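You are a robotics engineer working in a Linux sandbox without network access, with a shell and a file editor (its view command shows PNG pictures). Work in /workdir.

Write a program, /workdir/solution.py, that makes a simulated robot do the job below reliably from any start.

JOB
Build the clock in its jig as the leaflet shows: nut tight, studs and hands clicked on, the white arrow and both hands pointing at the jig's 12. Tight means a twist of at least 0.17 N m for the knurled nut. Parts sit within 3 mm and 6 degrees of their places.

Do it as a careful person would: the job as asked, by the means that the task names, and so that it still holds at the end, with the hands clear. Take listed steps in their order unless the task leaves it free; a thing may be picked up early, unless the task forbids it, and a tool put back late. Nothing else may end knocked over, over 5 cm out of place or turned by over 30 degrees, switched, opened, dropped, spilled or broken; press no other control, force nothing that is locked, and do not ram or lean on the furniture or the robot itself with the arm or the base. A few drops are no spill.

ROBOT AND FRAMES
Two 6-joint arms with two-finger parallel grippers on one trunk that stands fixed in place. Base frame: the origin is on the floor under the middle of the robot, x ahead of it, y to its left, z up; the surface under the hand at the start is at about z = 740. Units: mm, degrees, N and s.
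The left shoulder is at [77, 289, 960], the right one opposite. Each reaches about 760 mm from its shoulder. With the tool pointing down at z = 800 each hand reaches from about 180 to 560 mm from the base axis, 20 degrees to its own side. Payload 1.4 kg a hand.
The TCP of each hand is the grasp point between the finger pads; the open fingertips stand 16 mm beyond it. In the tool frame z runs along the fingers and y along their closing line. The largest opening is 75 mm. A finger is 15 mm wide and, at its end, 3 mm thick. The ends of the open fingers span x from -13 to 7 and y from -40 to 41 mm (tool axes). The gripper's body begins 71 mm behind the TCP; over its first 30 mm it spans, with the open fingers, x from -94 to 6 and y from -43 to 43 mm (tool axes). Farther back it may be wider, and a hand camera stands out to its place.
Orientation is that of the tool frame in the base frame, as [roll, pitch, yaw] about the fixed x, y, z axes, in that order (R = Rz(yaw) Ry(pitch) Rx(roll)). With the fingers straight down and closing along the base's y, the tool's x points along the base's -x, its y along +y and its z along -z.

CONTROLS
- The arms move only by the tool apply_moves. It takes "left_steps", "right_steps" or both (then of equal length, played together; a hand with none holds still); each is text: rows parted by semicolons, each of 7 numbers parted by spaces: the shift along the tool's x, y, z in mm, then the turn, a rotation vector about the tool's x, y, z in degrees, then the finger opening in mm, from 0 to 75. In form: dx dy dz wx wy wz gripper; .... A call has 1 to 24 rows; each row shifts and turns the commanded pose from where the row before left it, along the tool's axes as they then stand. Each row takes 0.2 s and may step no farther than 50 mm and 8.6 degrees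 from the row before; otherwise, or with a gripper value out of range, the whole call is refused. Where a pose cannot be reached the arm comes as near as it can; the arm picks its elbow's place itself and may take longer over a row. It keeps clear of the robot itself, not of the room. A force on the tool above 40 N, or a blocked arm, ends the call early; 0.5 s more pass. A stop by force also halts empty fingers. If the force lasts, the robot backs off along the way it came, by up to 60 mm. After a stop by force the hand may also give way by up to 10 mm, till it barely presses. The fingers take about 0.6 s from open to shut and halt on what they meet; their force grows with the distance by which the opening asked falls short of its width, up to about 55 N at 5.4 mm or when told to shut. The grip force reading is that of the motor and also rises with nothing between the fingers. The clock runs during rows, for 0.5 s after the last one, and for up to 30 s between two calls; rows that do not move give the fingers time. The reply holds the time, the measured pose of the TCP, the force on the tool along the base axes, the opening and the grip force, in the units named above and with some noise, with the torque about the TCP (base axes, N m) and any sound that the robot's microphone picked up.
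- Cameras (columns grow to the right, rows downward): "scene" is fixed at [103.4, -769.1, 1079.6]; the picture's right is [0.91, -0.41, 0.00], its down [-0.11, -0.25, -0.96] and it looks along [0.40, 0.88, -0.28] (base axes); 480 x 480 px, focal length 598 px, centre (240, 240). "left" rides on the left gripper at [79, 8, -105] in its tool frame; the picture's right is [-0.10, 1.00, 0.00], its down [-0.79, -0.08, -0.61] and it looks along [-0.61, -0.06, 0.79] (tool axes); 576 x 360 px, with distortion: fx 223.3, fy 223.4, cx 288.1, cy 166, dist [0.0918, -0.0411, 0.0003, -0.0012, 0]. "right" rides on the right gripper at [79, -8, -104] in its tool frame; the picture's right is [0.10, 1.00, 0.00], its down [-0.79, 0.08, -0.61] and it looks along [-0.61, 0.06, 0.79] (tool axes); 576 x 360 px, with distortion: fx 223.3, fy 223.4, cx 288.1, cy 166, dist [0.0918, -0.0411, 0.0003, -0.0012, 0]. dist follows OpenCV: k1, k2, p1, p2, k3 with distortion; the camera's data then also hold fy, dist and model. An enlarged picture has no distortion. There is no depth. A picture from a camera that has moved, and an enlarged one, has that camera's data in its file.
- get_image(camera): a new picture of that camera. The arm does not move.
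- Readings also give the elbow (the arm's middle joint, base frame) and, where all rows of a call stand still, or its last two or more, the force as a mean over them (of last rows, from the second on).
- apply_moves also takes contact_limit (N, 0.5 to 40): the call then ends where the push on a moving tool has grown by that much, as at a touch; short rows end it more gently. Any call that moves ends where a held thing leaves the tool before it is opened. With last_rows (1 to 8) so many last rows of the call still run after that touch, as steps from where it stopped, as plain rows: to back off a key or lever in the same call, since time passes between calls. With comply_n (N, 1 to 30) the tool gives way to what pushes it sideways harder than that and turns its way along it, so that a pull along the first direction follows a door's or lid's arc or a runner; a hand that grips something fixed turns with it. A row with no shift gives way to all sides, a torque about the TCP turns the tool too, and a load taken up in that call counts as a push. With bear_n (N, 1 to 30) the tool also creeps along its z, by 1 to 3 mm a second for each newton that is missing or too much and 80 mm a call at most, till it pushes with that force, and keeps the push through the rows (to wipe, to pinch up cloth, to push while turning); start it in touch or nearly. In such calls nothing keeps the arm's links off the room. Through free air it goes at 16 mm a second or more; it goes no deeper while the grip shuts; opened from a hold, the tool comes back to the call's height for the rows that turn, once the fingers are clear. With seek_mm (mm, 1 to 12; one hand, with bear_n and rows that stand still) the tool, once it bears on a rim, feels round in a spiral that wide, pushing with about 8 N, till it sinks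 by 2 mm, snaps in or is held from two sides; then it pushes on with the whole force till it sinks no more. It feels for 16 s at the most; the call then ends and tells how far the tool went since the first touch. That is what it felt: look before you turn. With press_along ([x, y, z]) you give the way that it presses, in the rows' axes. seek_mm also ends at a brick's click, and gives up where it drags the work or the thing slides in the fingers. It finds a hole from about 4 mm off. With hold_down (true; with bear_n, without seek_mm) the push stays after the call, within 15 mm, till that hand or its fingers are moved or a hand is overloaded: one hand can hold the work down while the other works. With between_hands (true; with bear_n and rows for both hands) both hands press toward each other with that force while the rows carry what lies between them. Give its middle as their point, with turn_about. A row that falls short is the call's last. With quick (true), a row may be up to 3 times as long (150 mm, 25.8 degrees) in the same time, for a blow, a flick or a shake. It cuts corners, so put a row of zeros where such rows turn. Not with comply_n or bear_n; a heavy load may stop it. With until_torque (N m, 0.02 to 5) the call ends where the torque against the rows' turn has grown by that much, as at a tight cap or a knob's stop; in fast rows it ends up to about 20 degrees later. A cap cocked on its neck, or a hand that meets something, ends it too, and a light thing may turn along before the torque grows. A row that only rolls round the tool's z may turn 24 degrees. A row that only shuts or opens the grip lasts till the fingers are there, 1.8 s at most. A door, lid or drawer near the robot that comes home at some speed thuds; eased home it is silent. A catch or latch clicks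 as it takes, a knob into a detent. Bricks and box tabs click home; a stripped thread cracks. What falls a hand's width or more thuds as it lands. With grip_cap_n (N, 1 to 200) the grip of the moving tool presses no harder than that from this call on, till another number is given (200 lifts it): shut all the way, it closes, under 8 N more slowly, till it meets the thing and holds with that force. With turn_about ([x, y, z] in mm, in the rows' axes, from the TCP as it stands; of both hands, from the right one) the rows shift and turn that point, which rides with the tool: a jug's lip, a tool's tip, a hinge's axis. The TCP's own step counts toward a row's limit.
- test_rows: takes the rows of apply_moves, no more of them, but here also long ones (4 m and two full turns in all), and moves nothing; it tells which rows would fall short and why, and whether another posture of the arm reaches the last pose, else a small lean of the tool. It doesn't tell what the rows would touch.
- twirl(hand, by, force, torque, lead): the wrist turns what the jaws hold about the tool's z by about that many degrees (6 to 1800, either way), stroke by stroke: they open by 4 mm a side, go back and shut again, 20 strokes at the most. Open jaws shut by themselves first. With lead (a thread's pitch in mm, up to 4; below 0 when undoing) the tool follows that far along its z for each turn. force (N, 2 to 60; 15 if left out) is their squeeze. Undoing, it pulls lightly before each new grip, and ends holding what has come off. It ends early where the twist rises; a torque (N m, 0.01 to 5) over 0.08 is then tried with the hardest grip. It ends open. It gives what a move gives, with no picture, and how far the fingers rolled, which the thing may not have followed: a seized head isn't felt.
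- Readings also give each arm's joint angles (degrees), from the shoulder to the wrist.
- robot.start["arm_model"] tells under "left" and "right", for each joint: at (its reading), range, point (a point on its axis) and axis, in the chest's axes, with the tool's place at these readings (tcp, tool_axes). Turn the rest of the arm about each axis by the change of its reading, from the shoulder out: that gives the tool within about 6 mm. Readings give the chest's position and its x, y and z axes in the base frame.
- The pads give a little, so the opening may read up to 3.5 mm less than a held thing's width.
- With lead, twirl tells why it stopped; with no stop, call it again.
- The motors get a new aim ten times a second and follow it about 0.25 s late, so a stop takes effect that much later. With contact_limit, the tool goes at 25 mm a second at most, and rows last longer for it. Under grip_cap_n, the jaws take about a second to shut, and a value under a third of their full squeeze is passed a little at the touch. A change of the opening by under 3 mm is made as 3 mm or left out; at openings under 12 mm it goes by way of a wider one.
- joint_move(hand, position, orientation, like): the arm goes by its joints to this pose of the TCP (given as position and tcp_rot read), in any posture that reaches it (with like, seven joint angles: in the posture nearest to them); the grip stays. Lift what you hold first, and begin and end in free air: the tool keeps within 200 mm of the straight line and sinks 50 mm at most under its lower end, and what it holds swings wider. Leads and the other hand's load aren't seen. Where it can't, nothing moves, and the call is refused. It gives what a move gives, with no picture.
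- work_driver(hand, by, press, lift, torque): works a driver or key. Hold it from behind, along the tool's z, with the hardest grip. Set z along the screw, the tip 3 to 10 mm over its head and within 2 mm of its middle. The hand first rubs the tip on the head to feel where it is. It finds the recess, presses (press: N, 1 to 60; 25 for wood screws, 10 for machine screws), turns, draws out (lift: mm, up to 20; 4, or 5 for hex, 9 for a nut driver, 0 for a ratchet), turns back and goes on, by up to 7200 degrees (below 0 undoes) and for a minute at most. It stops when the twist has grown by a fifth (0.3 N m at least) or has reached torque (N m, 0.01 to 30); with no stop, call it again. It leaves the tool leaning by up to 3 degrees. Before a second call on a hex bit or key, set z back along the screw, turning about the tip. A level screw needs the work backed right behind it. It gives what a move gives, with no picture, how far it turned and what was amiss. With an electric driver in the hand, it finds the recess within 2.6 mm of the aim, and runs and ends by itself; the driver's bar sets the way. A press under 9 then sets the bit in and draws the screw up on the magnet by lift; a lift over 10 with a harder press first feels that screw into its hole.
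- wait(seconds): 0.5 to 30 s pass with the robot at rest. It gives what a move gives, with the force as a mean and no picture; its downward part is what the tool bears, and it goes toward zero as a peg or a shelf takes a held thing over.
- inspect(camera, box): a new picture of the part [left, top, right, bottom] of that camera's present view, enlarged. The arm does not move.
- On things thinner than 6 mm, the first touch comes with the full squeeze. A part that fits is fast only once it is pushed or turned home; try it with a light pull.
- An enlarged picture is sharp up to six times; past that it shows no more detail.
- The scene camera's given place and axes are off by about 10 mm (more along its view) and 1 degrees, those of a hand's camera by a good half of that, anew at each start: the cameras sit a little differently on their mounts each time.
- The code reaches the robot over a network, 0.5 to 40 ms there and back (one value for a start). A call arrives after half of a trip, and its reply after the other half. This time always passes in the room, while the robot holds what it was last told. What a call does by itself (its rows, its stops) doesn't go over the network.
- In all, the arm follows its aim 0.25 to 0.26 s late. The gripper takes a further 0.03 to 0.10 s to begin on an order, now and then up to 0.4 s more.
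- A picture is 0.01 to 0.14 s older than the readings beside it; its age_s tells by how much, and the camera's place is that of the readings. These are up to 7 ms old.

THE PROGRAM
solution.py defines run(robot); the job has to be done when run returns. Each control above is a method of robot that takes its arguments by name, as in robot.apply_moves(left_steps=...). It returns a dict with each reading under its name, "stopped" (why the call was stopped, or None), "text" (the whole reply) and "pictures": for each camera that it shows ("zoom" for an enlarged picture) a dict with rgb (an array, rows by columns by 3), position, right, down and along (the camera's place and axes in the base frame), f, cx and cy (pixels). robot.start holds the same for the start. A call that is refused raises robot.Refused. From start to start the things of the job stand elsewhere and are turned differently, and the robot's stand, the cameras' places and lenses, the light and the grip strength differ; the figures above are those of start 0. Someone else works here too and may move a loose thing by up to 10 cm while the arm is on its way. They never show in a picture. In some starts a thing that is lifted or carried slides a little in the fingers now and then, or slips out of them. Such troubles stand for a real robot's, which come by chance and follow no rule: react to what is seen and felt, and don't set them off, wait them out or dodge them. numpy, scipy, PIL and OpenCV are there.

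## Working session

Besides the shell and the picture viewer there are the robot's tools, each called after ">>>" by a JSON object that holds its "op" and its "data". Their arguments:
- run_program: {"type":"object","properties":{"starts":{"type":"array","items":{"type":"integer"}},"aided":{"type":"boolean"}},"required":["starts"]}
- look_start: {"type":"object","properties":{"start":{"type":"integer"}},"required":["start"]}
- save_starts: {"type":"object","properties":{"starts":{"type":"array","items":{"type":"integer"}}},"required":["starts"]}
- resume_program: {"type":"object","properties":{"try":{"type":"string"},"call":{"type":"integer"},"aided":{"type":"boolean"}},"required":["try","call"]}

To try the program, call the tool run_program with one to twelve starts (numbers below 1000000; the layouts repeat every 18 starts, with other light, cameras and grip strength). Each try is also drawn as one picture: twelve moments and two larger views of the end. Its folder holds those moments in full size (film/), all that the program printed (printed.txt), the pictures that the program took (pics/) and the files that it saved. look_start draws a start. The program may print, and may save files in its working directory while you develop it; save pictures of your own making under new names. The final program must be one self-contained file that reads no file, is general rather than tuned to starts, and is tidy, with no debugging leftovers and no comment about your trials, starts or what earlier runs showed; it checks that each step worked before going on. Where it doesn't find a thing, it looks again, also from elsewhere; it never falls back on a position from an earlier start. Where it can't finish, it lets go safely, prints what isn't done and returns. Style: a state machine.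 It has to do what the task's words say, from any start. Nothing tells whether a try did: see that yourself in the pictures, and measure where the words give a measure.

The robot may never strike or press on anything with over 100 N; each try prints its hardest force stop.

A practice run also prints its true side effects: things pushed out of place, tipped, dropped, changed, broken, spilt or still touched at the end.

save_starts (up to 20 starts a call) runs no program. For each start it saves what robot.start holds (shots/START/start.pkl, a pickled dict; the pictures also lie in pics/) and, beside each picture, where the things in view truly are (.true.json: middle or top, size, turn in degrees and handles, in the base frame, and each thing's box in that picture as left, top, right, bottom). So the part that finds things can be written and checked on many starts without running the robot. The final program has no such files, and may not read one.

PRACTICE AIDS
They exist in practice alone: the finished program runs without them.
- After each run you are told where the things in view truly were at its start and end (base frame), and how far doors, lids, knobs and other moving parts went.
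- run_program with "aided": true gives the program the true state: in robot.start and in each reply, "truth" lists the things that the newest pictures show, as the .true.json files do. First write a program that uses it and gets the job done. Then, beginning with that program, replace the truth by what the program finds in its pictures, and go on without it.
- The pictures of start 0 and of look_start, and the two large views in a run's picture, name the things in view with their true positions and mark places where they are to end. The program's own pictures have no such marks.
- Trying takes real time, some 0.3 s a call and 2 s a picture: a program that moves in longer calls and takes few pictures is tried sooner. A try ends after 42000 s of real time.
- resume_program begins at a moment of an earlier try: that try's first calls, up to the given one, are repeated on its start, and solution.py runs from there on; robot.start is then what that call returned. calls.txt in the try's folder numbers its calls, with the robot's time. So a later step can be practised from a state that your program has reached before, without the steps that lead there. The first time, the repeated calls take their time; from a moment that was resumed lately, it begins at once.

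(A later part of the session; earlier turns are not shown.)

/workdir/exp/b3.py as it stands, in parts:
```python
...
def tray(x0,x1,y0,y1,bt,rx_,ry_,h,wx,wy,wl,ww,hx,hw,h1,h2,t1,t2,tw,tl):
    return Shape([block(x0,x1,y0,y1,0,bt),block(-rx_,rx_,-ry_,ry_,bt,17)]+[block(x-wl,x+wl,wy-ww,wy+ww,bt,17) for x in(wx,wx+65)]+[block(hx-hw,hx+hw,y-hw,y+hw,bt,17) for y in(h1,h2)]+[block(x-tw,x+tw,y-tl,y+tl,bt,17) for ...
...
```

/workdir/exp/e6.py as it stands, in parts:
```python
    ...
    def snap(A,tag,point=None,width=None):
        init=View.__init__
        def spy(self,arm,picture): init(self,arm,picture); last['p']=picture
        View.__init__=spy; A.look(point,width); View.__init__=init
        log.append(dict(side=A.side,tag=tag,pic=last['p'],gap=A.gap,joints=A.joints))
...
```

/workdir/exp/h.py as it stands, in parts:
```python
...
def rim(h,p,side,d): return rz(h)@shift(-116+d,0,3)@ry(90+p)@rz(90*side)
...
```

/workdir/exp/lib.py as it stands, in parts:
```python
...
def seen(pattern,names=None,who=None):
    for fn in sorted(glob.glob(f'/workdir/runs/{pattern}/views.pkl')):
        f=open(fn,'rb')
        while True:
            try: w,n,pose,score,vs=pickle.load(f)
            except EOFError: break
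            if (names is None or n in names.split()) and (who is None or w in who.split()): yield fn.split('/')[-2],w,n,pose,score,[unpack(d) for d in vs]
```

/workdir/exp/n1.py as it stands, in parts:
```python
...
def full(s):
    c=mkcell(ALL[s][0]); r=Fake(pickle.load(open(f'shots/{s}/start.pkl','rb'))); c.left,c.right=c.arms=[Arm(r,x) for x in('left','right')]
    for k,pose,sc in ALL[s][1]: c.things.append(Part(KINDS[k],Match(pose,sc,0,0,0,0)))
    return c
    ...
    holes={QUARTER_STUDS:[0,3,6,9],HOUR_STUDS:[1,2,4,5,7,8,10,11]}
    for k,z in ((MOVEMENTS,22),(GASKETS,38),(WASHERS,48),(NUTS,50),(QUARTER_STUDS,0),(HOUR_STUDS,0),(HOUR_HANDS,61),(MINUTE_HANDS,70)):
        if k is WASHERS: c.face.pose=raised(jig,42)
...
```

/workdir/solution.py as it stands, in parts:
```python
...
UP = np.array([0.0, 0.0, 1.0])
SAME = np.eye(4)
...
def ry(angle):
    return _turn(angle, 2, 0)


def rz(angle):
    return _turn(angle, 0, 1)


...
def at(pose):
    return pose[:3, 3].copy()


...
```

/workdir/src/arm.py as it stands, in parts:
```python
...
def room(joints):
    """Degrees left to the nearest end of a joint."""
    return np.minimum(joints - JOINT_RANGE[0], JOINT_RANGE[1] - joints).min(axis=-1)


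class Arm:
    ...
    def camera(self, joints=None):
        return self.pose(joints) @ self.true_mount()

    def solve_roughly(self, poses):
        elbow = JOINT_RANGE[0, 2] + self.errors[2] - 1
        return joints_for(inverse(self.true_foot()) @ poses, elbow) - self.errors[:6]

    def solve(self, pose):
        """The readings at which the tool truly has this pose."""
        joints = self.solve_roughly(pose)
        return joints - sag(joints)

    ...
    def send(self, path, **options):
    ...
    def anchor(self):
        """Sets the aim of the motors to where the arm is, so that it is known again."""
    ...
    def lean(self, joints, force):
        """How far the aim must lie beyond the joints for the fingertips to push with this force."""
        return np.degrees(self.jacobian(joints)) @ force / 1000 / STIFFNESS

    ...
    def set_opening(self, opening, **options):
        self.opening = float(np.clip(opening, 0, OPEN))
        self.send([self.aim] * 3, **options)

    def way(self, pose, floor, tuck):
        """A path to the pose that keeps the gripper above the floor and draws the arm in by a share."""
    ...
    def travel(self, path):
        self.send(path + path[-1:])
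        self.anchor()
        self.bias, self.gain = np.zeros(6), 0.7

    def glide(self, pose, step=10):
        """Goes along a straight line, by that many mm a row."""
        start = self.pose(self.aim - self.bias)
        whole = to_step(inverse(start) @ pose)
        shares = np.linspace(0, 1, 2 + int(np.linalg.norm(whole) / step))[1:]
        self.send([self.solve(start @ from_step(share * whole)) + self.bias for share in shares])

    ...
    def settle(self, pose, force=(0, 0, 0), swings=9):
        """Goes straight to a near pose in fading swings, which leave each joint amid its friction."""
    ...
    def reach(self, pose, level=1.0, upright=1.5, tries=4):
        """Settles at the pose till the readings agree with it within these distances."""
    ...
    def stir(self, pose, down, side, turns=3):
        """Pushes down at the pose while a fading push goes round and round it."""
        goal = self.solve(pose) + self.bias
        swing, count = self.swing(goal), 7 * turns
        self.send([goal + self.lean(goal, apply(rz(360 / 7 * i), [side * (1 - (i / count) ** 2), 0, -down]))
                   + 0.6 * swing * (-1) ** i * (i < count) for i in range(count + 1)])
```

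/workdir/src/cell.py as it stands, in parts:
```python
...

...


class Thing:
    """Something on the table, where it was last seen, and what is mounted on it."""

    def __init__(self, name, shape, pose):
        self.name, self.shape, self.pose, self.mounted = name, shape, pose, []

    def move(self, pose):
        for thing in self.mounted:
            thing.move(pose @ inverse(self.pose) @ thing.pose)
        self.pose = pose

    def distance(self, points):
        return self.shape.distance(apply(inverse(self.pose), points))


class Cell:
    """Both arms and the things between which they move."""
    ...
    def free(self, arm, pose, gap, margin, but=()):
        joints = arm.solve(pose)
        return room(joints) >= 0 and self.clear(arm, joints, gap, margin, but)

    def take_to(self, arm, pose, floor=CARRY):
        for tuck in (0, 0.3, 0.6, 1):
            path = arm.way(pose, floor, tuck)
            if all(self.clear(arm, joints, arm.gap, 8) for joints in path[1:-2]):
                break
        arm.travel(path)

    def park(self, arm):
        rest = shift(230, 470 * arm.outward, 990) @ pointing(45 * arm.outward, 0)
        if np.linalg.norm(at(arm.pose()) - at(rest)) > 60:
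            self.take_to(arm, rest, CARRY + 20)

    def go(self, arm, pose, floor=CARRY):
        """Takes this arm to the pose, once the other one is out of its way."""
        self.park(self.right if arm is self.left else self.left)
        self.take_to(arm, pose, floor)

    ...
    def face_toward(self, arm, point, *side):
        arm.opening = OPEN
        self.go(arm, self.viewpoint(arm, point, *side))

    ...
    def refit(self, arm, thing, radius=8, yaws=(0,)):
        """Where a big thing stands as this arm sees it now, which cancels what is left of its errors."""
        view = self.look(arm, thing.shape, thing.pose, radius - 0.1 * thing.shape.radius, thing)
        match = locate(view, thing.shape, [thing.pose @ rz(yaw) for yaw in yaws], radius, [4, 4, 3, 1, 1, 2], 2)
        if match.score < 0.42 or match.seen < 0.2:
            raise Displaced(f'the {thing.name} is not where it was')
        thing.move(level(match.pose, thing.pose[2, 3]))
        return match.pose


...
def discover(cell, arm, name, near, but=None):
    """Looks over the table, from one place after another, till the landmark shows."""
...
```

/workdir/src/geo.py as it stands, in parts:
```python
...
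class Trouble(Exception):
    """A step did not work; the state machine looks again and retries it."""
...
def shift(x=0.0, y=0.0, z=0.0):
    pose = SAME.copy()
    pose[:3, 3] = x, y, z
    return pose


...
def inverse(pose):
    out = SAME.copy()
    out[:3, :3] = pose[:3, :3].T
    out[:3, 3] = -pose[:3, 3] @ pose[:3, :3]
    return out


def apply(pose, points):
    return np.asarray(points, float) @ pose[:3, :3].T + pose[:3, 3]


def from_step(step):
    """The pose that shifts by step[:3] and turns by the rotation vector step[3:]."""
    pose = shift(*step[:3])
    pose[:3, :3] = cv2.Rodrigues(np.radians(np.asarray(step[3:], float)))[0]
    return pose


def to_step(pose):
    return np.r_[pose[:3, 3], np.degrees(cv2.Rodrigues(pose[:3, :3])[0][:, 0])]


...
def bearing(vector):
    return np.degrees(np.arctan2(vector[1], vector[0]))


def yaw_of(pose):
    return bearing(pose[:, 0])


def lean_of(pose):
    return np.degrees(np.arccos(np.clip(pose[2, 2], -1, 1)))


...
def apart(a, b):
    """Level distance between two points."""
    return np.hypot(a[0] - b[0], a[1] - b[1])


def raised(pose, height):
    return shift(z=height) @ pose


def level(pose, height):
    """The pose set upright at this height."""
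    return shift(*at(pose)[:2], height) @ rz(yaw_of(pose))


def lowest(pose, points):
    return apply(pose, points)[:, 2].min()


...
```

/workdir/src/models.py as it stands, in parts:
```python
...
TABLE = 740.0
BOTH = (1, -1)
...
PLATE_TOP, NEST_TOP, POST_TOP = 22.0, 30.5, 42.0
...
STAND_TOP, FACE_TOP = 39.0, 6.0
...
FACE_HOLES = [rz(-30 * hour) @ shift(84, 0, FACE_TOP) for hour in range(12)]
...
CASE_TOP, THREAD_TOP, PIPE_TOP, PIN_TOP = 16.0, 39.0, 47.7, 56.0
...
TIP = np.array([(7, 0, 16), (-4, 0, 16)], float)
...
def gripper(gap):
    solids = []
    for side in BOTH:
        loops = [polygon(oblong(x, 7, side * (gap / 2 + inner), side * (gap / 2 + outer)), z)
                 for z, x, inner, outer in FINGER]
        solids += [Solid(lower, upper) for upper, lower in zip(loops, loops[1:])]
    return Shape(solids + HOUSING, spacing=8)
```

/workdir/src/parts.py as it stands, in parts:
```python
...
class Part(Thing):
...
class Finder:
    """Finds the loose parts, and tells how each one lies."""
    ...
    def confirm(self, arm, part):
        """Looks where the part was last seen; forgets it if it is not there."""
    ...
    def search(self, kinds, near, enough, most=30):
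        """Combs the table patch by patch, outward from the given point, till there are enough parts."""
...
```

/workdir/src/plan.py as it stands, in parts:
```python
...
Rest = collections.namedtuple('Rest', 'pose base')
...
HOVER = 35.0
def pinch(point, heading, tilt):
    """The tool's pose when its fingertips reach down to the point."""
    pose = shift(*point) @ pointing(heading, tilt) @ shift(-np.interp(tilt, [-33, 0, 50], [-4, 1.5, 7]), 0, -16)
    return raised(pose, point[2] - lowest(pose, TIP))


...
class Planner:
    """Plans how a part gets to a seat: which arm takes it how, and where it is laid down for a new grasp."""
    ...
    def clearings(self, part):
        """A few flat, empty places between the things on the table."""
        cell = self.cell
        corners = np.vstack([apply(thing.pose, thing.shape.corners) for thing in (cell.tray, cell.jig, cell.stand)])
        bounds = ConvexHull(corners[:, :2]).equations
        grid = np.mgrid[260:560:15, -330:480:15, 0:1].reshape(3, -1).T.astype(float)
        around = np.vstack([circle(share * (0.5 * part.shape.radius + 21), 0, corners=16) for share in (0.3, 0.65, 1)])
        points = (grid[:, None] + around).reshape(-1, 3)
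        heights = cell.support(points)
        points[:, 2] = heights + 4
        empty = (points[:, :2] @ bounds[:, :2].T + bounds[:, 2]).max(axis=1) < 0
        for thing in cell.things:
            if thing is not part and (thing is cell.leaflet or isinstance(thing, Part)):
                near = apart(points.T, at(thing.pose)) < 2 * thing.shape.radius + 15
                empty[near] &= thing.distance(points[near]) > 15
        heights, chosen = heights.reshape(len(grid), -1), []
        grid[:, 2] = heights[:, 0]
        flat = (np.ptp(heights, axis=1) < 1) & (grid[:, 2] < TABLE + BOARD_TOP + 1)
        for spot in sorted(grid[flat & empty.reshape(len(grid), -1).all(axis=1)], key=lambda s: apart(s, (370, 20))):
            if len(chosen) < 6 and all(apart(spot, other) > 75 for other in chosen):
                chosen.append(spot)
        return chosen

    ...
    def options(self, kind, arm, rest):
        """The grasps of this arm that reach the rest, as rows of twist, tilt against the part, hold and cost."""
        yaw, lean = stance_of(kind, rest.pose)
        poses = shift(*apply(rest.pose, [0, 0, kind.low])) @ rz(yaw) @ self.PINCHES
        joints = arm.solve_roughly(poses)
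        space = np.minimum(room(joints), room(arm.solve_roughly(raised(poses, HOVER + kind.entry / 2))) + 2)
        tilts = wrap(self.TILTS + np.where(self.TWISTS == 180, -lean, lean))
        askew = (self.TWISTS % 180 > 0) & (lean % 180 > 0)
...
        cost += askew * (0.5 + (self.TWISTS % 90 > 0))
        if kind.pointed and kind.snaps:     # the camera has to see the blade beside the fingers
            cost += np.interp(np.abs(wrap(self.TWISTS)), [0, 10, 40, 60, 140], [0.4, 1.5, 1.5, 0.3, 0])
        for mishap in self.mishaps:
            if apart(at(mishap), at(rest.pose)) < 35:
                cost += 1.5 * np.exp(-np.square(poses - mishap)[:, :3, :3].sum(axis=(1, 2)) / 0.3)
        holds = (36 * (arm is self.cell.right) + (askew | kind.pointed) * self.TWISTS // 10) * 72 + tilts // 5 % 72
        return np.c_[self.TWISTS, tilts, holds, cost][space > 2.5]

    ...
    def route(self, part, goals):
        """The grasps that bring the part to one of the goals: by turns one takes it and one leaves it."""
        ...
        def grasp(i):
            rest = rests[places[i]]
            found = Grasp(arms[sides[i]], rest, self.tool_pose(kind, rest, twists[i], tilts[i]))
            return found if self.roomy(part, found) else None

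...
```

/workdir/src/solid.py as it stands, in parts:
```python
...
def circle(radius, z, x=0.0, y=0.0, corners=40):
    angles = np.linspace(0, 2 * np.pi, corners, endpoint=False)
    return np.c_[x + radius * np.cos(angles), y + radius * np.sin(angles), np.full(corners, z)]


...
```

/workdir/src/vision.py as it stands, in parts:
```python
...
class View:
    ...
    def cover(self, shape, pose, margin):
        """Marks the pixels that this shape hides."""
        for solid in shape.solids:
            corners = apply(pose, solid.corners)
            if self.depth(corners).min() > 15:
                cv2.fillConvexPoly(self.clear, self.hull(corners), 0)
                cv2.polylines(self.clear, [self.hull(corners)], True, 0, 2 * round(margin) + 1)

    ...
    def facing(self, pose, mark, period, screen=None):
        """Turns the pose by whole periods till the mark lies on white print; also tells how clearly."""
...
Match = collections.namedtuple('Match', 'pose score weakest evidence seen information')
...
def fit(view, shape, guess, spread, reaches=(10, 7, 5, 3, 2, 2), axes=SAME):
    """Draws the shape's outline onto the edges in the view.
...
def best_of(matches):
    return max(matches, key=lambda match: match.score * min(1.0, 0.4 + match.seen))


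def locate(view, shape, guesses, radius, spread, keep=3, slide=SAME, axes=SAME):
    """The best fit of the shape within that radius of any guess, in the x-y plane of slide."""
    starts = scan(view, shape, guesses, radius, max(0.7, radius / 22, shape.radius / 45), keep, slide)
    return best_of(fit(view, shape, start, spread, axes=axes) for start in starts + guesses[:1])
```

```bash
cd /workdir; python3 - <<'E'
def sub(f,a,b):
    s=open(f).read(); assert a in s,(f,a); open(f,'w').write(s.replace(a,b,1))
sub('src/plan.py',"circle(share * (part.shape.radius + 18), 0","circle(share * (0.5 * part.shape.radius + 21), 0")
sub('src/plan.py',"""        cost = 1 + ((self.TILTS - 8) / 33) ** 2 + np.maximum(14 - space, 0) / 8 + (joints[:, 4] / 70) ** 2
        cost += (joints[:, 5] / 250) ** 2 + askew""","""        cost = np.interp(self.TILTS, [-40, -25, -10, 10, 25, 35, 45, 60], [4.5, 2, 1.3, 1, 1.2, 1.6, 2.3, 4.8])
        cost += np.maximum(14 - space, 0) / 8 + (joints[:, 4] / 70) ** 2 + (joints[:, 5] / 250) ** 2
        cost += askew""")
sub('exp/n1.py','(NUTS,56)','(NUTS,50)')
E
cat > src/grip.py <<'E'


# ---------------------------------------------------------------- taking and leaving a part

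class Lost(Trouble):
    """The part is no longer between the fingers."""


class Grip:
    """One arm's hold on one part, from picking it up to letting it go."""

    def __init__(self, cell, part, grasp):
        self.cell, self.arm, self.part, self.kind = cell, grasp.arm, part, part.kind
        self.planned = self.held = inverse(grasp.pose) @ grasp.rest.pose
        self.askew = abs(self.planned[1, 2]) > 0.1

    def look(self, guess, radius, spread, slide, yaws=(0,)):
        axes = guess @ rz(bearing((inverse(guess) @ self.arm.pose())[:, 1]) - 90)
        view = self.cell.look(self.arm, self.kind.shape, guess, radius + 6, self.part)
        return locate(view, self.kind.shape, [guess @ rz(yaw) for yaw in yaws], radius, spread, 3, slide, axes)

    def holding(self):
        return -4 - 4 * self.askew < self.arm.gap - self.kind.width < 2 + 6 * self.askew

    def watch(self):
        """Sees how the part sits between the fingers."""
        if not self.holding():
            raise Lost(f'the {self.kind.name} is not between the fingers')
        guess = self.arm.pose() @ self.held
        yaws = (0, -5, 5, -10, 10, -15, 15) if self.kind.pointed else (0,)
        match = self.look(guess, 6, [2, 0.3, 2, 0.5, 5, 8 * self.kind.pointed + 0.1], self.arm.camera(), yaws)
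        self.part.pose = match.pose if match.score > 0.4 and match.seen > 0.15 else guess
        self.held = inverse(self.arm.pose()) @ self.part.pose

    def pick(self):
        arm, part, kind = self.arm, self.part, self.kind
        pose = part.pose @ inverse(self.planned)
        to_floor = abs(lowest(pose, TIP) - lowest(part.pose, kind.shape.corners)) < 1
        for _ in range(3):
            arm.reach(raised(pose, 2.5 * to_floor), 1.2, 2.5 if to_floor else 1.5, 3)
            match = self.look(part.pose, 4, [2, 2, 1, 0.3, 0.3, 2], SAME)
            if match.score < 0.35:
                raise Trouble(f'the {kind.name} has moved')
            part.pose, before = match.pose, pose
            pose = shift(*at(part.pose @ inverse(self.planned)) - at(pose)) @ pose
            if np.linalg.norm(at(pose) - at(before)) < 2:
                break
        if to_floor:
            arm.settle(raised(pose, -1), (0, 0, -1.5), 4)
        arm.set_opening(0, grip_cap_n=kind.squeeze)
        if not self.holding():
            raise Lost(f'the fingers missed the {kind.name}')
        self.held = shift(*(at(inverse(arm.pose()) @ part.pose) - at(self.planned)) * [1, 0, 1]) @ self.planned
        arm.load, arm.snapped = part, False
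        arm.glide(raised(pose, HOVER), 7)

    def placing(self, grasp, place):
        """The tool's pose that puts the part, as it is now held, to this place."""
        foot = [0, 0, self.kind.shape.corners[:, 2].min()]
        turned = grasp.pose @ self.planned
        pose = shift(*apply(place, foot) - apply(turned, foot)) @ turned @ inverse(self.held)
        sunk = lowest(place, self.kind.body) - min(lowest(pose @ self.held, self.kind.body), lowest(pose, TIP))
        return raised(pose, sunk)

    def lay(self, grasp):
        """Sets the part down on a flat top."""
        self.cell.go(self.arm, raised(grasp.pose, HOVER))
        self.arm.reach(raised(grasp.pose, 15), tries=1)
        self.watch()
        pose = self.placing(grasp, grasp.rest.pose)
        self.arm.reach(raised(pose, 5), tries=1)
        self.arm.settle(raised(pose, -1.5), (0, 0, -1), 4)

    def insert(self, grasp):
        """Brings the part into its hole or onto the shaft, by eye and then by feel."""
        arm, base, height = self.arm, grasp.rest.base, self.kind.entry
        place = inverse(base.pose) @ grasp.rest.pose
        home = 3.5 if self.kind.snaps and base is not self.cell.tray else 2.0

        def sight():
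            self.watch()
            pose = self.placing(grasp, self.cell.refit(arm, base) @ place)
            return pose, (arm.pose() @ self.held - pose @ self.held)[2, 3]

        self.cell.go(arm, raised(grasp.pose, height + 25))
        arm.reach(raised(grasp.pose, height + 12), tries=1)
        goal, _ = sight()
        for _ in range(5):
            arm.reach(raised(goal, height + 4), 0.8, 2.5, 3)
            before = np.inf
            while height < before - 3:
                before = height
                arm.settle(raised(goal, max(height - 8, -1.5)), swings=6)
                goal, height = sight()
                if height > max(before - 3, home):
                    arm.stir(raised(goal, height - 1), 3, 3)
                    goal, height = sight()
                if height < home or arm.snapped:
                    return goal
        raise Trouble(f'the {self.kind.name} does not find its place on the {base.name}')

    def press(self, goal):
        """Pushes ever harder till the part is heard to snap."""
        for force in (7, 11, 15, 19, 24, 30):
            if not self.arm.snapped:
                self.arm.settle(goal, (0, 0, -force), 3)
        self.arm.settle(goal, swings=2)

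    def let_go(self):
        arm = self.arm
        arm.settle(arm.pose(), swings=2)
        if arm.load:
            self.part.pose, arm.load = arm.pose() @ self.held, None
        arm.set_opening(self.kind.opening)
        arm.settle(raised(arm.pose(), HOVER), swings=4)


class Fitter:
    """Brings loose parts to their seats, one grasp at a time, and looks at the outcome of each."""

    def __init__(self, cell):
        self.cell, self.finder, self.planner = cell, Finder(cell), Planner(cell)

    def loose(self, kind):
        return [part for part in self.finder.parts(kind) if not part.seated]

    def look_for(self, kind, near, most=30):
        count = len(self.loose(kind))
        self.finder.search([kind], near, lambda: len(self.loose(kind)) > count, most)

    def misfit(self, arm, part, seat):
        """How the part lies against its seat, as a step; None if it is not seen there."""
        place = inverse(seat.base.pose) @ seat.pose
        guess = self.cell.refit(arm, seat.base) @ place
        view = self.cell.look(arm, part.shape, guess, 12, part)
        play = 1.5 if part.kind is MOVEMENTS else 0.1
        match = best_of(fit(view, part.shape, raised(guess, height) @ rz(yaw), [play, play, 2, play, play, 4])
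                        for height in (0, 2, -2, 4) for yaw in ((0, -5, 5) if part.kind.pointed else (0,)))
        return to_step(inverse(guess) @ match.pose) if match.score > 0.4 else None

    def is_seated(self, arm, part, seat):
        step = self.misfit(arm, part, seat)
        if part.kind.snaps and arm.snapped:
            return True
        return step is not None and step[2] < (0.7 if part.kind.snaps else 2.5) and np.hypot(*step[3:5]) < 3.5

    def transfer(self, part, take, leave):
        """One grasp: takes the part from where it lies and leaves it at the next rest."""
        grip = Grip(self.cell, part, take)
        try:
            grip.pick()
            if leave.rest.base is None:
                grip.lay(leave)
            else:
                goal = grip.insert(leave)
                if part.kind.snaps and leave.rest.base is not self.cell.tray:
                    grip.press(goal)
        except Trouble as trouble:
            print(f'Trying again: {trouble}.')
            self.planner.mishaps.append(leave.pose if take.arm.load else take.pose)
            if take.arm.load and grip.holding():
                grip.lay(take)
            grip.let_go()
            if isinstance(trouble, Displaced):
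                raise
            return False
        grip.let_go()
        return True

    def install(self, kind, base, places):
        """Seats one part of this kind at one of the places on the base; returns which."""
        cell, part = self.cell, None
        for _ in range(14):
            if part not in cell.things:
                if not self.loose(kind):
                    self.look_for(kind, part.middle() if part else at(cell.tray.pose))
                if not self.loose(kind):
                    raise Trouble(f'no loose {kind.name} is to be seen')
                part = max(self.loose(kind), key=lambda part: part.score - lean_of(part.pose) / 300)
            goals = [Rest(base.pose @ place, base) for place in places]
            take, leave = self.planner.route(part, goals)[:2]
            arm, expected = take.arm, part.pose
            arm.opening = kind.opening
            cell.go(arm, raised(take.pose, HOVER))
            arm.reach(raised(take.pose, HOVER - 10), tries=1)
            if self.finder.confirm(arm, part) and alike(kind, part.pose, expected):
                placed = self.transfer(part, take, leave)
                for index, goal in enumerate(goals):
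                    if placed and goal is leave.rest and self.is_seated(arm, part, Rest(base.pose @ places[index], base)):
                        part.pose, part.seated = base.pose @ places[index], True
                        base.mounted.append(part)
                        return part, index
                self.finder.confirm(arm, part)
            if part not in cell.things:
                self.look_for(kind, part.middle(), 3)
        raise Trouble(f'a {kind.name} does not get to its place')


def alike(kind, pose, other):
    """Whether a grasp that was planned for one pose of a part serves for the other."""
    axes = [0, 2] if kind.pointed else [2]
    return np.linalg.norm(at(pose) - at(other)) < 7 and np.abs(pose - other)[:3, axes].max() < 0.2
E
cat > src/face.py <<'E'


# ---------------------------------------------------------------- the face

def rim_grasp(side):
    """The tool's pose against the face when it holds the rim, with the camera to this side."""
    return shift(-84, 0, FACE_TOP / 2) @ ry(90) @ rz(90 * side)


def view_face(cell, arm):
    """Looks at the face from above till its arrow shows; returns its pose as seen."""
    face = cell.face
    for turn, tilt in ((0, -10), (45, 0), (-45, 0), (80, 10), (-80, 10)):
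        cell.face_toward(arm, at(face.pose), 340, turn, tilt)
        view = cell.look(arm, FACE, face.pose, 50, face)
        match = locate(view, FACE, [face.pose @ rz(yaw) for yaw in range(0, 30, 3)], 110, [10, 10, 5, 3, 3, 3])
        view = cell.look(arm, FACE, match.pose, -25, face)
        pose, contrast = view.facing(fit(view, FACE, match.pose, [5, 5, 5, 3, 3, 3]).pose, ARROW, 30)
        match = best_of([fit(view, FACE, pose, [5, 5, 5, 3, 3, 3])])
        if match.score > 0.5 and contrast > 8:
            face.move(level(match.pose, face.pose[2, 3]))
            return match.pose
    raise Trouble('the arrow of the face is not to be seen')


class FaceCarrier:
    """Carries the face by its rim in the left hand, while the right camera guides it onto the shaft."""

    def __init__(self, cell, movement):
        self.cell, self.arm, self.movement, self.held = cell, cell.left, movement, None

    def best_hold(self, centre, side, pitches, gap, lift):
        """The best heading and pitch at which the hand can hold the face there, come, go and lift."""
        cell, arm, found = self.cell, self.arm, []
        for heading, (rank, pitch) in itertools.product(range(-140, 141, 4), enumerate(pitches)):
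            frame = shift(*centre) @ rz(heading)
            on_stand = centre[2] < TABLE + STAND_TOP + 10
            pose = frame @ (shift(-84) @ ry(pitch) @ shift(84) if on_stand else ry(pitch)) @ rim_grasp(side)
            poses = np.array([pose, pose @ shift(z=-48), raised(pose, lift), raised(pose @ shift(z=-48), 70)])
            space = room(arm.solve_roughly(poses)).min()
            if space > 2 and (on_stand or heading < 25):
                found.append((min(space, 16) - 1.5 * rank - abs(heading + 40) / 40, poses))
        for merit, poses in sorted(found, key=lambda entry: -entry[0]):
            if all(cell.free(arm, pose, gap, 3, [cell.face]) for pose in poses):
                return merit, poses[0]
        return -np.inf, None

    def plan(self):
        ways = []
        for side in BOTH:
            first, take = self.best_hold(at(self.cell.face.pose), side, (14, 11, 17, 8), 26, 130)
            second, leave = self.best_hold(apply(self.movement.pose, THREAD_TOP * UP), side, (6, 8, 4, 10, 12), 14, 80)
            ways.append((first + second, side, take, leave))
        merit, side, take, leave = max(ways, key=lambda way: way[0])
        if merit == -np.inf:
            raise Trouble('no grasp brings the face to the jig')
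        self.held = inverse(rim_grasp(side)) @ rz(yaw_of(self.cell.face.pose) - bearing(take[:, 2]))
        return take, leave

    def watch(self):
        """Sees with the right camera where the face truly hangs."""
        if not 4 < self.arm.gap < 8:
            raise Lost('the face is not between the fingers')
        guess = self.arm.pose() @ self.held
        view = self.cell.right.look(at(guess), 190)
        view.cover(gripper(6), self.arm.pose(), 4)
        match = locate(view, FACE, [guess @ rz(yaw) for yaw in (0, -4, 4, -8, 8, -12, 12)], 30, [5, 5, 5, 3, 3, 3])
        match = fit(view, FACE, match.pose, [5, 5, 5, 3, 3, 3], (14, 10, 7, 5, 3, 2, 2))
        if match.score < 0.42:
            raise Trouble('the right camera does not make out the face')
        self.held = inverse(self.arm.pose()) @ match.pose

    def take(self, pose):
        cell, arm = self.cell, self.arm
        arm.opening = 26
        cell.take_to(arm, raised(pose @ shift(z=-48), 25))
        arm.reach(pose @ shift(z=-48), tries=1)
        before = cell.face.pose
        pose = cell.refit(arm, cell.face, 14) @ inverse(before) @ pose
        arm.reach(pose @ shift(z=-40), 3, 2, 2)
        arm.glide(pose, 6)
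        arm.settle(pose, swings=5)
        arm.set_opening(0, grip_cap_n=200)
        if not 4 < arm.gap < 8:
            raise Lost('the fingers missed the face')
        arm.load = cell.face

    def carry(self, pose):
        arm = self.arm
        arm.glide(raised(arm.pose(), TABLE + 170 - arm.pose()[2, 3]), 8)
        goal = arm.solve(pose)
        arm.travel(list(np.linspace(arm.aim, goal, 3 + int(np.abs(goal - arm.aim).max() / 3))))

    def thread(self, pose, shaft):
        """Lowers the face over the shaft till it sits on the thread."""
        arm = self.arm

        def over(height):
            return shift(*apply(shaft, height * UP) - at(pose @ self.held)) @ pose

        def offset():
            self.watch()
            return apply(inverse(shaft), at(arm.pose() @ self.held))

        arm.reach(raised(pose, 45), tries=1)
        self.watch()
        for _ in range(4):
            for _ in range(4):
                arm.reach(over(PIN_TOP + 8), 1, 3, 2)
                if np.hypot(*offset()[:2]) < 1.4:
                    break
            arm.settle(over(THREAD_TOP + 2))
            if offset()[2] < PIPE_TOP + 3:
                arm.settle(over(THREAD_TOP - 6), (0, 0, -1))
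                if offset()[2] > THREAD_TOP - 2:
                    arm.stir(over(THREAD_TOP - 4), 1, 2)
                return
        raise Trouble('the face does not go onto the shaft')

    def let_go(self):
        arm = self.arm
        arm.settle(arm.pose(), swings=2)
        if arm.load:
            self.cell.face.pose, arm.load = level(arm.pose() @ self.held, TABLE + STAND_TOP), None
        arm.set_opening(14)
        arm.glide(arm.pose() @ shift(z=-48), 4)
        arm.glide(raised(arm.pose(), 80))

    def transfer(self):
        cell, right, movement = self.cell, self.cell.right, self.movement
        take, leave = self.plan()
        cell.face_toward(right, apply(movement.pose, 40 * UP), 400, 30, 20)
        place = inverse(cell.jig.pose) @ movement.pose
        guess = cell.refit(right, cell.jig) @ place
        view = cell.look(right, MOVEMENT, guess, 10, movement)
        shaft = locate(view, MOVEMENT, [guess], 3, [1, 1, 0.1, 0.05, 0.05, 2]).pose
        try:
            self.take(take)
            self.carry(raised(leave, 80))
            self.thread(leave, shaft)
        except Trouble:
            if self.arm.load and self.arm.gap > 4:
                self.carry(raised(take, 130))
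                self.arm.glide(raised(take, 15), 6)
            raise
        finally:
            self.let_go()


def nudge_face(cell, turn):
    """Turns the face on its shaft by drawing the side of the shut fingers along its rim."""
    arm, centre, ways = cell.left, shift(*at(cell.face.pose)), []
    angles = np.linspace(-turn / 2, turn / 2, 4 + int(abs(turn) / 3))
    for middle, heading, tilt in itertools.product(range(0, 360, 10), (90, -90), (0, 15, 30)):
        finger = pinch((104.5, 0, -4), heading, tilt)
        space = room(arm.solve_roughly(np.array([centre @ rz(middle + a) @ finger for a in angles[[0, -1]]]))).min()
        ways.append((min(space, 25) - tilt / 2 - apart(at(centre @ rz(middle) @ finger), at(arm.foot)) / 50, middle, finger))
    for _, middle, finger in sorted(ways, key=lambda way: -way[0]):
        frames = [centre @ rz(middle + angle) for angle in angles]
        if all(cell.free(arm, frame @ shift(5) @ finger, 0, 8, [cell.face]) for frame in frames[::2] + frames[-1:]):
            break
    else:
        raise Trouble('the fingers do not get at the rim of the face')
    pushes = [-2.6 * frame[:3, 0] for frame in frames]
    arm.set_opening(0, grip_cap_n=20)
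    cell.go(arm, frames[0] @ shift(10, 0, 30) @ finger)
    arm.reach(frames[0] @ shift(6) @ finger, 2, 2, 2)
    arm.settle(frames[0] @ finger, pushes[0], 4)
    path = [arm.solve(frame @ finger) + arm.bias for frame in frames]
    swing = arm.swing(path[0]) / 2
    arm.send([joints + arm.lean(joints, push) + swing * (-1) ** i for i, (joints, push) in enumerate(zip(path, pushes))])
    arm.settle(frames[-1] @ finger, pushes[-1], 4)
    arm.settle(frames[-1] @ shift(10) @ finger, swings=2)
    arm.glide(frames[-1] @ shift(10, 0, 60) @ finger)


# ---------------------------------------------------------------- the nut

def nut_stroke(cell, nut, point):
    """The arm and the poses of the longest easy stroke, clockwise round the nut."""
    ways = []
    for arm, tilt in itertools.product(cell.arms, range(0, 46, 5)):
        headings = bearing(point - at(arm.foot)) + np.arange(120, -121, -7.5)
        poses = np.array([pinch(point, heading, tilt) for heading in headings])
        easy = room(arm.solve_roughly(poses)) > 5
        easy[easy] = [cell.free(arm, pose, NUTS.opening, 2, [nut]) for pose in poses[easy]]
        for good, run in itertools.groupby(range(len(poses)), key=lambda i: easy[i]):
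            run = list(run)
            spare = max(0, len(run) - 25) // 2
            ways += [(min(len(run), 25) - abs(tilt - 10) / 5, arm, poses[run[spare:spare + 25]])] * int(good)
    if not ways:
        raise Trouble('no hand gets at the nut')
    return max(ways, key=lambda way: way[0])[1:]


def tighten_nut(cell, nut, washer):
    """Runs the nut down stroke by stroke, till it bears on the washer and stops the wrist twice."""
    seat = inverse(cell.face.pose) @ raised(washer.pose, 2)
    nut.pose = cell.face.pose @ seat
    arm, poses = nut_stroke(cell, nut, at(nut.pose) + 4 * UP)
    middle = poses[len(poses) // 2]
    arm.opening = NUTS.opening
    cell.go(arm, raised(middle, HOVER))
    arm.reach(middle, tries=1)
    origin, stops, back = at(nut.pose), 0, poses[len(poses) // 2::-1]
    for _ in range(round(3600 / 7.5 / len(poses)) + 2):
        arm.send([arm.solve(pose) + arm.bias for pose in back])
        arm.reach(poses[0], 2, 2.5, 2)
        arm.set_opening(0, grip_cap_n=45)
        if abs(arm.gap - NUTS.width) > 3:
            raise Trouble('the fingers missed the nut')
        path = [arm.solve(pose) + arm.bias for pose in poses[1:]]
        try:
            arm.send([joints + arm.lean(joints, (0, 0, -2)) for joints in path], until_torque=TIGHT)
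            stops, back = 0, poses[::-1]
        except Trouble as trouble:
            if 'torque' not in str(trouble):
                raise
            stops, back = stops + 1, poses[np.abs(poses - arm.pose())[:, :3, :3].sum(axis=(1, 2)).argmin()::-1]
        arm.set_opening(NUTS.opening)
        if stops >= 2:
            arm.settle(raised(arm.pose(), HOVER), swings=4)
            return arm
    raise Trouble('the nut does not get tight')
E
cat > src/job.py <<'E'


# ---------------------------------------------------------------- the state machine

class State(enum.Enum):
    """The steps in the leaflet's order; each value says what is undone as long as the step is."""
    SURVEY = 'the table is not surveyed'
    PARTS = 'the parts are not found'
    MOVEMENT = 'the movement is not in its nest'
    GASKET = 'the gasket is not on the shaft'
    FACE = 'the face is not on the shaft'
    ARROW = "the arrow does not point at the jig's 12"
    WASHER = 'the washer is not on the shaft'
    NUT = 'the nut is not on the thread'
    TIGHTEN = 'the nut is not tight'
    QUARTER_STUDS = 'not all quarter studs are clicked on'
    HOUR_STUDS = 'not all hour studs are clicked on'
    HOUR_HAND = 'the hour hand is not clicked on'
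    MINUTE_HAND = 'the minute hand is not clicked on'
    CHECK = 'the finished clock has not passed its check'
    DONE = None


class Job:
    """Runs each state till it has seen that its step worked; after trouble it recovers and tries again."""

    TRIES = 5

    def __init__(self, robot):
        self.robot, self.cell = robot, Cell(robot)
        self.fitter = Fitter(self.cell)
        self.state, self.seated = State.SURVEY, {}

    def run(self):
        order, failures = list(State), collections.Counter()
        while self.state is not State.DONE and failures[self.state] < self.TRIES:
            try:
                if failures[self.state]:
                    self.recover()
                getattr(self, self.state.name.lower())()
                self.state = order[order.index(self.state) + 1]
            except (Trouble, self.robot.Refused) as trouble:
                print(f'{self.state.name}: {trouble}.')
                failures[self.state] += 1
        self.withdraw()
        undone = [state.value for state in order[order.index(self.state):-1]]
        print(f"Not done: {'; '.join(undone)}." if undone else 'The clock is built.')

    def withdraw(self):
        """Lets go of whatever the hands hold and takes them clear of the work."""
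        for arm in sorted(self.cell.arms, key=lambda arm: arm.pose()[2, 3]):
            try:
                arm.anchor()
                arm.load = None
                arm.set_opening(arm.gap + 12)
                arm.glide(raised(arm.pose(), HOVER))
                self.cell.park(arm)
            except (Trouble, self.robot.Refused) as trouble:
                print(f'While withdrawing: {trouble}.')

    def recover(self):
        """Clears the hands and finds the jig and the tray anew."""
        cell = self.cell
        self.withdraw()
        if self.state is not State.SURVEY:
            for arm, thing in ((cell.right, cell.tray), (cell.left, cell.jig)):
                thing.move(level(discover(cell, arm, thing.name, at(thing.pose), thing)[1].pose, TABLE))
            view_face(cell, cell.left)

    def mount(self, kind, base, height):
        if kind not in self.seated:
            place = rz(yaw_of(self.cell.jig.pose) - yaw_of(base.pose)) @ shift(z=height)
            self.seated[kind], _ = self.fitter.install(kind, base, [place])

    def mount_studs(self, kind, hours):
        while empty := [hour for hour in hours if hour not in self.seated]:
            part, index = self.fitter.install(kind, self.cell.face, [FACE_HOLES[hour] for hour in empty])
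            self.seated[empty[index]] = part

    def face_in_jig(self):
        """The step from the face's place in the jig to where it is seen."""
        cell = self.cell
        face = view_face(cell, cell.left)
        jig = cell.refit(cell.left, cell.jig, 20, range(-12, 13, 3))
        cell.face.move(level(face, cell.face.pose[2, 3]))
        return to_step(inverse(raised(jig, POST_TOP)) @ face)

    def survey(self):
        survey(self.cell)

    def parts(self):
        finder = self.fitter.finder
        finder.search(KINDS, apply(self.cell.tray.pose, [160, -180, 0]),
                      lambda: all(len(finder.parts(kind)) >= kind.count for kind in KINDS), 8)

    def movement(self):
        self.mount(MOVEMENTS, self.cell.jig, PLATE_TOP)

    def gasket(self):
        self.mount(GASKETS, self.seated[MOVEMENTS], CASE_TOP)

    def face(self):
        cell = self.cell
        if apart(at(view_face(cell, cell.left)), at(cell.jig.pose)) > 6:
            FaceCarrier(cell, self.seated[MOVEMENTS]).transfer()
        step = self.face_in_jig()
        if np.linalg.norm(step[:3]) > 3.5 or lean_of(from_step(step)) > 2:
            raise Trouble('the face does not lie on the posts')
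        cell.face.pose = level(cell.face.pose, TABLE + POST_TOP)
        cell.jig.mounted.append(cell.face)

    def arrow(self):
        for _ in range(14):
            off = yaw_of(from_step(self.face_in_jig()))
            if abs(off) < 1.2:
                return
            nudge_face(self.cell, np.clip(-off, -60, 60))
        raise Trouble('the face does not turn to the 12')

    def washer(self):
        self.mount(WASHERS, self.cell.face, FACE_TOP)

    def nut(self):
        self.mount(NUTS, self.cell.face, FACE_TOP + 8)

    def tighten(self):
        nut = self.seated[NUTS]
        arm = tighten_nut(self.cell, nut, self.seated[WASHERS])
        if not self.fitter.is_seated(arm, nut, Rest(nut.pose, self.cell.face)):
            raise Trouble('the nut does not bear on the washer')
        self.face_in_jig()

    def quarter_studs(self):
        self.mount_studs(QUARTER_STUDS, range(0, 12, 3))

    def hour_studs(self):
        self.mount_studs(HOUR_STUDS, [hour for hour in range(12) if hour % 3])

    def hour_hand(self):
        self.mount(HOUR_HANDS, self.cell.face, 19)

    def minute_hand(self):
        self.mount(MINUTE_HANDS, self.cell.face, 28)

    def check(self):
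        cell = self.cell
        if abs(self.face_in_jig()[5]) > 5:
            raise Trouble(State.ARROW.value)
        for part in cell.face.mounted:
            step = self.fitter.misfit(cell.left, part, Rest(part.pose, cell.face))
            print(part.name, step)


def run(robot):
    Job(robot).run()
E
python3 - <<'E'
def sub(f,a,b):
    s=open(f).read(); assert a in s,(f,a); open(f,'w').write(s.replace(a,b,1))
sub('src/cell.py','class Thing:','''class Displaced(Trouble):
    """A big thing is not where it was last seen."""


class Thing:''')
sub('src/cell.py',"raise Trouble(f'the {thing.name} is not where","raise Displaced(f'the {thing.name} is not where")
sub('src/face.py','''the nut

def nut_stroke''','''the nut

TIGHT = 0.35                # N m; twice what is asked, as the reading holds some friction


def nut_stroke''')
sub('src/face.py','origin, stops, back = at(nut.pose), 0,','stops, back = 0,')
E
echo "geo solid models vision arm calib cell parts plan grip face job" > src/ORDER
cat > exp/n2.py <<'E'
exec(open('/workdir/exp/n1.py').read().split("if __name__=='__main__':\n  for")[0])
for s in range(12):
    c=full(s); mv=Finder(c).parts(MOVEMENTS); mv=mv[0] if mv else Part(MOVEMENTS,Match(SAME,0,0,0,0,0)); mv.pose=raised(c.jig.pose,22); t0=time.time()
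    print(s,round(apart(at(c.jig.pose),(60,300))),round(apart(at(c.face.pose),(60,300))),round(yaw_of(c.jig.pose)),end=' ')
    try:
        for p in FaceCarrier(c,mv).plan(): print('h %d p %d'%(bearing(p[:,2]),round(lean_of(p)-90)),c.left.solve(p).round(),end=' ')
    except Trouble as e: print(e,end=' ')
    c.face.pose=raised(c.jig.pose,42); t1=time.time()
    a,P=nut_stroke(c,None,apply(c.jig.pose,[0,0,54])); print('| nut',a.side,len(P),round(180-lean_of(P[0])),'%.1f %.1f'%(t1-t0,time.time()-t1))
E
python3 exp/n2.py;  python3 exp/n1.py 0 1 2 3 4 5 6 7 8 9 10 11 > /tmp/n1.txt; grep -E "start|legs|!!|movement" /tmp/n1.txt; grep -A20 "start 10" /tmp/n1.txt
```

```text
0 468 463 0 h -12 p 14 [ 54.  55. 130. -64.  63. -61.] h -56 p 8 [ 12.  54. 130. -75.  67. -71.] | nut left 25 10 0.2 1.5
1 402 418 -1 h 0 p 14 [ 76.  51. 133. -49.  71. -46.] h -40 p 12 [ 29.  45. 148. -74.  66. -62.] | nut left 25 10 0.2 1.4
2 567 532 -1 h -24 p 14 [ 43.  60. 109. -48.  63. -61.] h -44 p 8 [ 12.  60. 111. -68.  55. -78.] | nut left 17 35 0.3 0.4
3 484 414 173 h -27 p 14 [ 57.  52. 117.  -7.  76. -18.] h -56 p 10 [  9.  52. 128. -69.  63. -70.] | nut left 25 10 0.2 1.4
4 379 408 -167 h -19 p 17 [ 67.  51. 113.   7.  73.  -9.] h -48 p 12 [ 25.  43. 150. -67.  70. -55.] | nut left 25 10 0.3 1.5
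5 549 517 0 h -15 p 14 [ 53.  59. 111. -46.  65. -58.] h -44 p 8 [ 14.  59. 115. -70.  57. -78.] | nut left 17 25 0.2 0.5
6 501 450 -2 h 0 p 14 [ 66.  54. 134. -68.  63. -61.] h -56 p 8 [ 11.  56. 121. -68.  66. -72.] | nut left 25 10 0.2 1.1
7 504 529 0 h -15 p 14 [ 53.  60. 106. -42.  66. -57.] h -48 p 8 [ 17.  56. 122. -71.  64. -74.] | nut left 25 10 0.2 1.1
8 375 452 82 h 0 p 14 [ 68.  54. 131. -62.  65. -59.] h -52 p 12 [ 34.  41. 130.  -9.  78. -18.] | nut left 25 10 0.3 1.4
9 470 534 36 h -12 p 14 [ 57.  61. 104. -41.  66. -57.] h -44 p 8 [ 23.  54. 129. -75.  66. -72.] | nut left 25 10 0.2 1.4
10 518 499 98 h -7 p 14 [ 57.  57. 121. -58.  62. -63.] h -48 p 8 [ 16.  57. 119. -69.  63. -74.] | nut left 23 15 0.2 0.9
11 372 362 0 h -19 p 17 [ 76.  54. 108.  37.  72.  20.] h -68 p 12 [ 17.  40. 134. -17.  78. -22.] | nut left 25 10 0.2 1.9
start 0 dist 468
   movement      10 0.4s R(-75,-1)>R(90,10)flat L(-50,35)>L(-19,35)jig
   legs 26
start 1 dist 402
   movement       0 0.2s L(-98,20)>L(89,20)jig
   legs 24
start 2 dist 567
   movement       1 0.2s R(15,39)>R(69,40)flat L(-120,25)>L(0,25)jig
   legs 31
start 3 dist 484
   movement       9 0.2s R(-2,18)>R(70,15)flat L(-70,15)>L(43,15)jig
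   legs 30
start 4 dist 379
   movement       2 0.2s R(11,37)>R(52,35)jig
   legs 28
start 5 dist 549
   movement       2 0.2s R(-14,32)>R(59,35)flat L(-40,20)>L(-9,20)jig
   legs 30
start 6 dist 501
   legs 20
start 7 dist 504
   movement       2 0.3s R(15,38)>R(70,40)flat L(-100,10)>L(50,10)jig
   legs 22
start 8 dist 375
   movement       2 0.2s L(-90,12)>L(62,10)jig
   legs 23
start 9 dist 470
   !! no grasp brings the movement to its place [248.  33.   6.] 10 0.3s
   legs 26
start 10 dist 518
   movement      12 0.2s L(-7,48)>L(-22,60)jig
   legs 27
start 11 dist 372
   movement       0 0.2s L(11,14)>L(-69,15)jig
   legs 23
start 10 dist 518
   movement      12 0.2s L(-7,48)>L(-22,60)jig
   gasket         0 0.2s L(-49,40)>L(-12,40)jig
   washer         0 0.2s L(-49,35)>L(-12,35)jig
   nut            0 0.2s R(19,25)>R(40,25)flat L(-30,15)>L(-12,15)jig
   quarter stud   0 0.3s L(-60,20)>L(-2,20)face
   quarter stud   0 0.3s L(-50,20)>L(-12,20)face
   quarter stud   0 0.3s L(-40,25)>L(-22,25)face
   quarter stud   0 0.3s L(-39,35)>L(-12,35)face
   hour stud     90 0.7s L(-3,15)>L(-60,15)flat R(59,45)>R(-20,-25)tray L(-50,10)>L(-12,10)face
   hour stud      0 0.3s L(-50,10)>L(-22,10)face
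   hour stud      0 0.3s L(-50,30)>L(-22,30)face
   hour stud      0 0.3s L(-50,25)>L(-2,25)face
   hour stud     90 0.3s R(54,45)>R(-20,-25)tray L(-50,10)>L(-2,10)face
   hour stud     90 0.6s L(-104,15)>L(-30,15)flat L(-120,-30)>L(7,60)face
   hour stud     90 0.3s R(-2,45)>R(69,-25)tray L(-60,30)>L(-2,30)face
   hour stud     90 0.9s L(-5,10)>L(-90,10)flat L(-90,-35)>L(37,55)face
   hour hand      0 0.3s R(120,10)>R(120,10)flat L(-120,15)>L(-22,15)jig
   minute hand    0 0.3s R(-90,10)>R(29,10)flat L(-20,20)>L(-42,20)jig
   legs 27
start 11 dist 372
```

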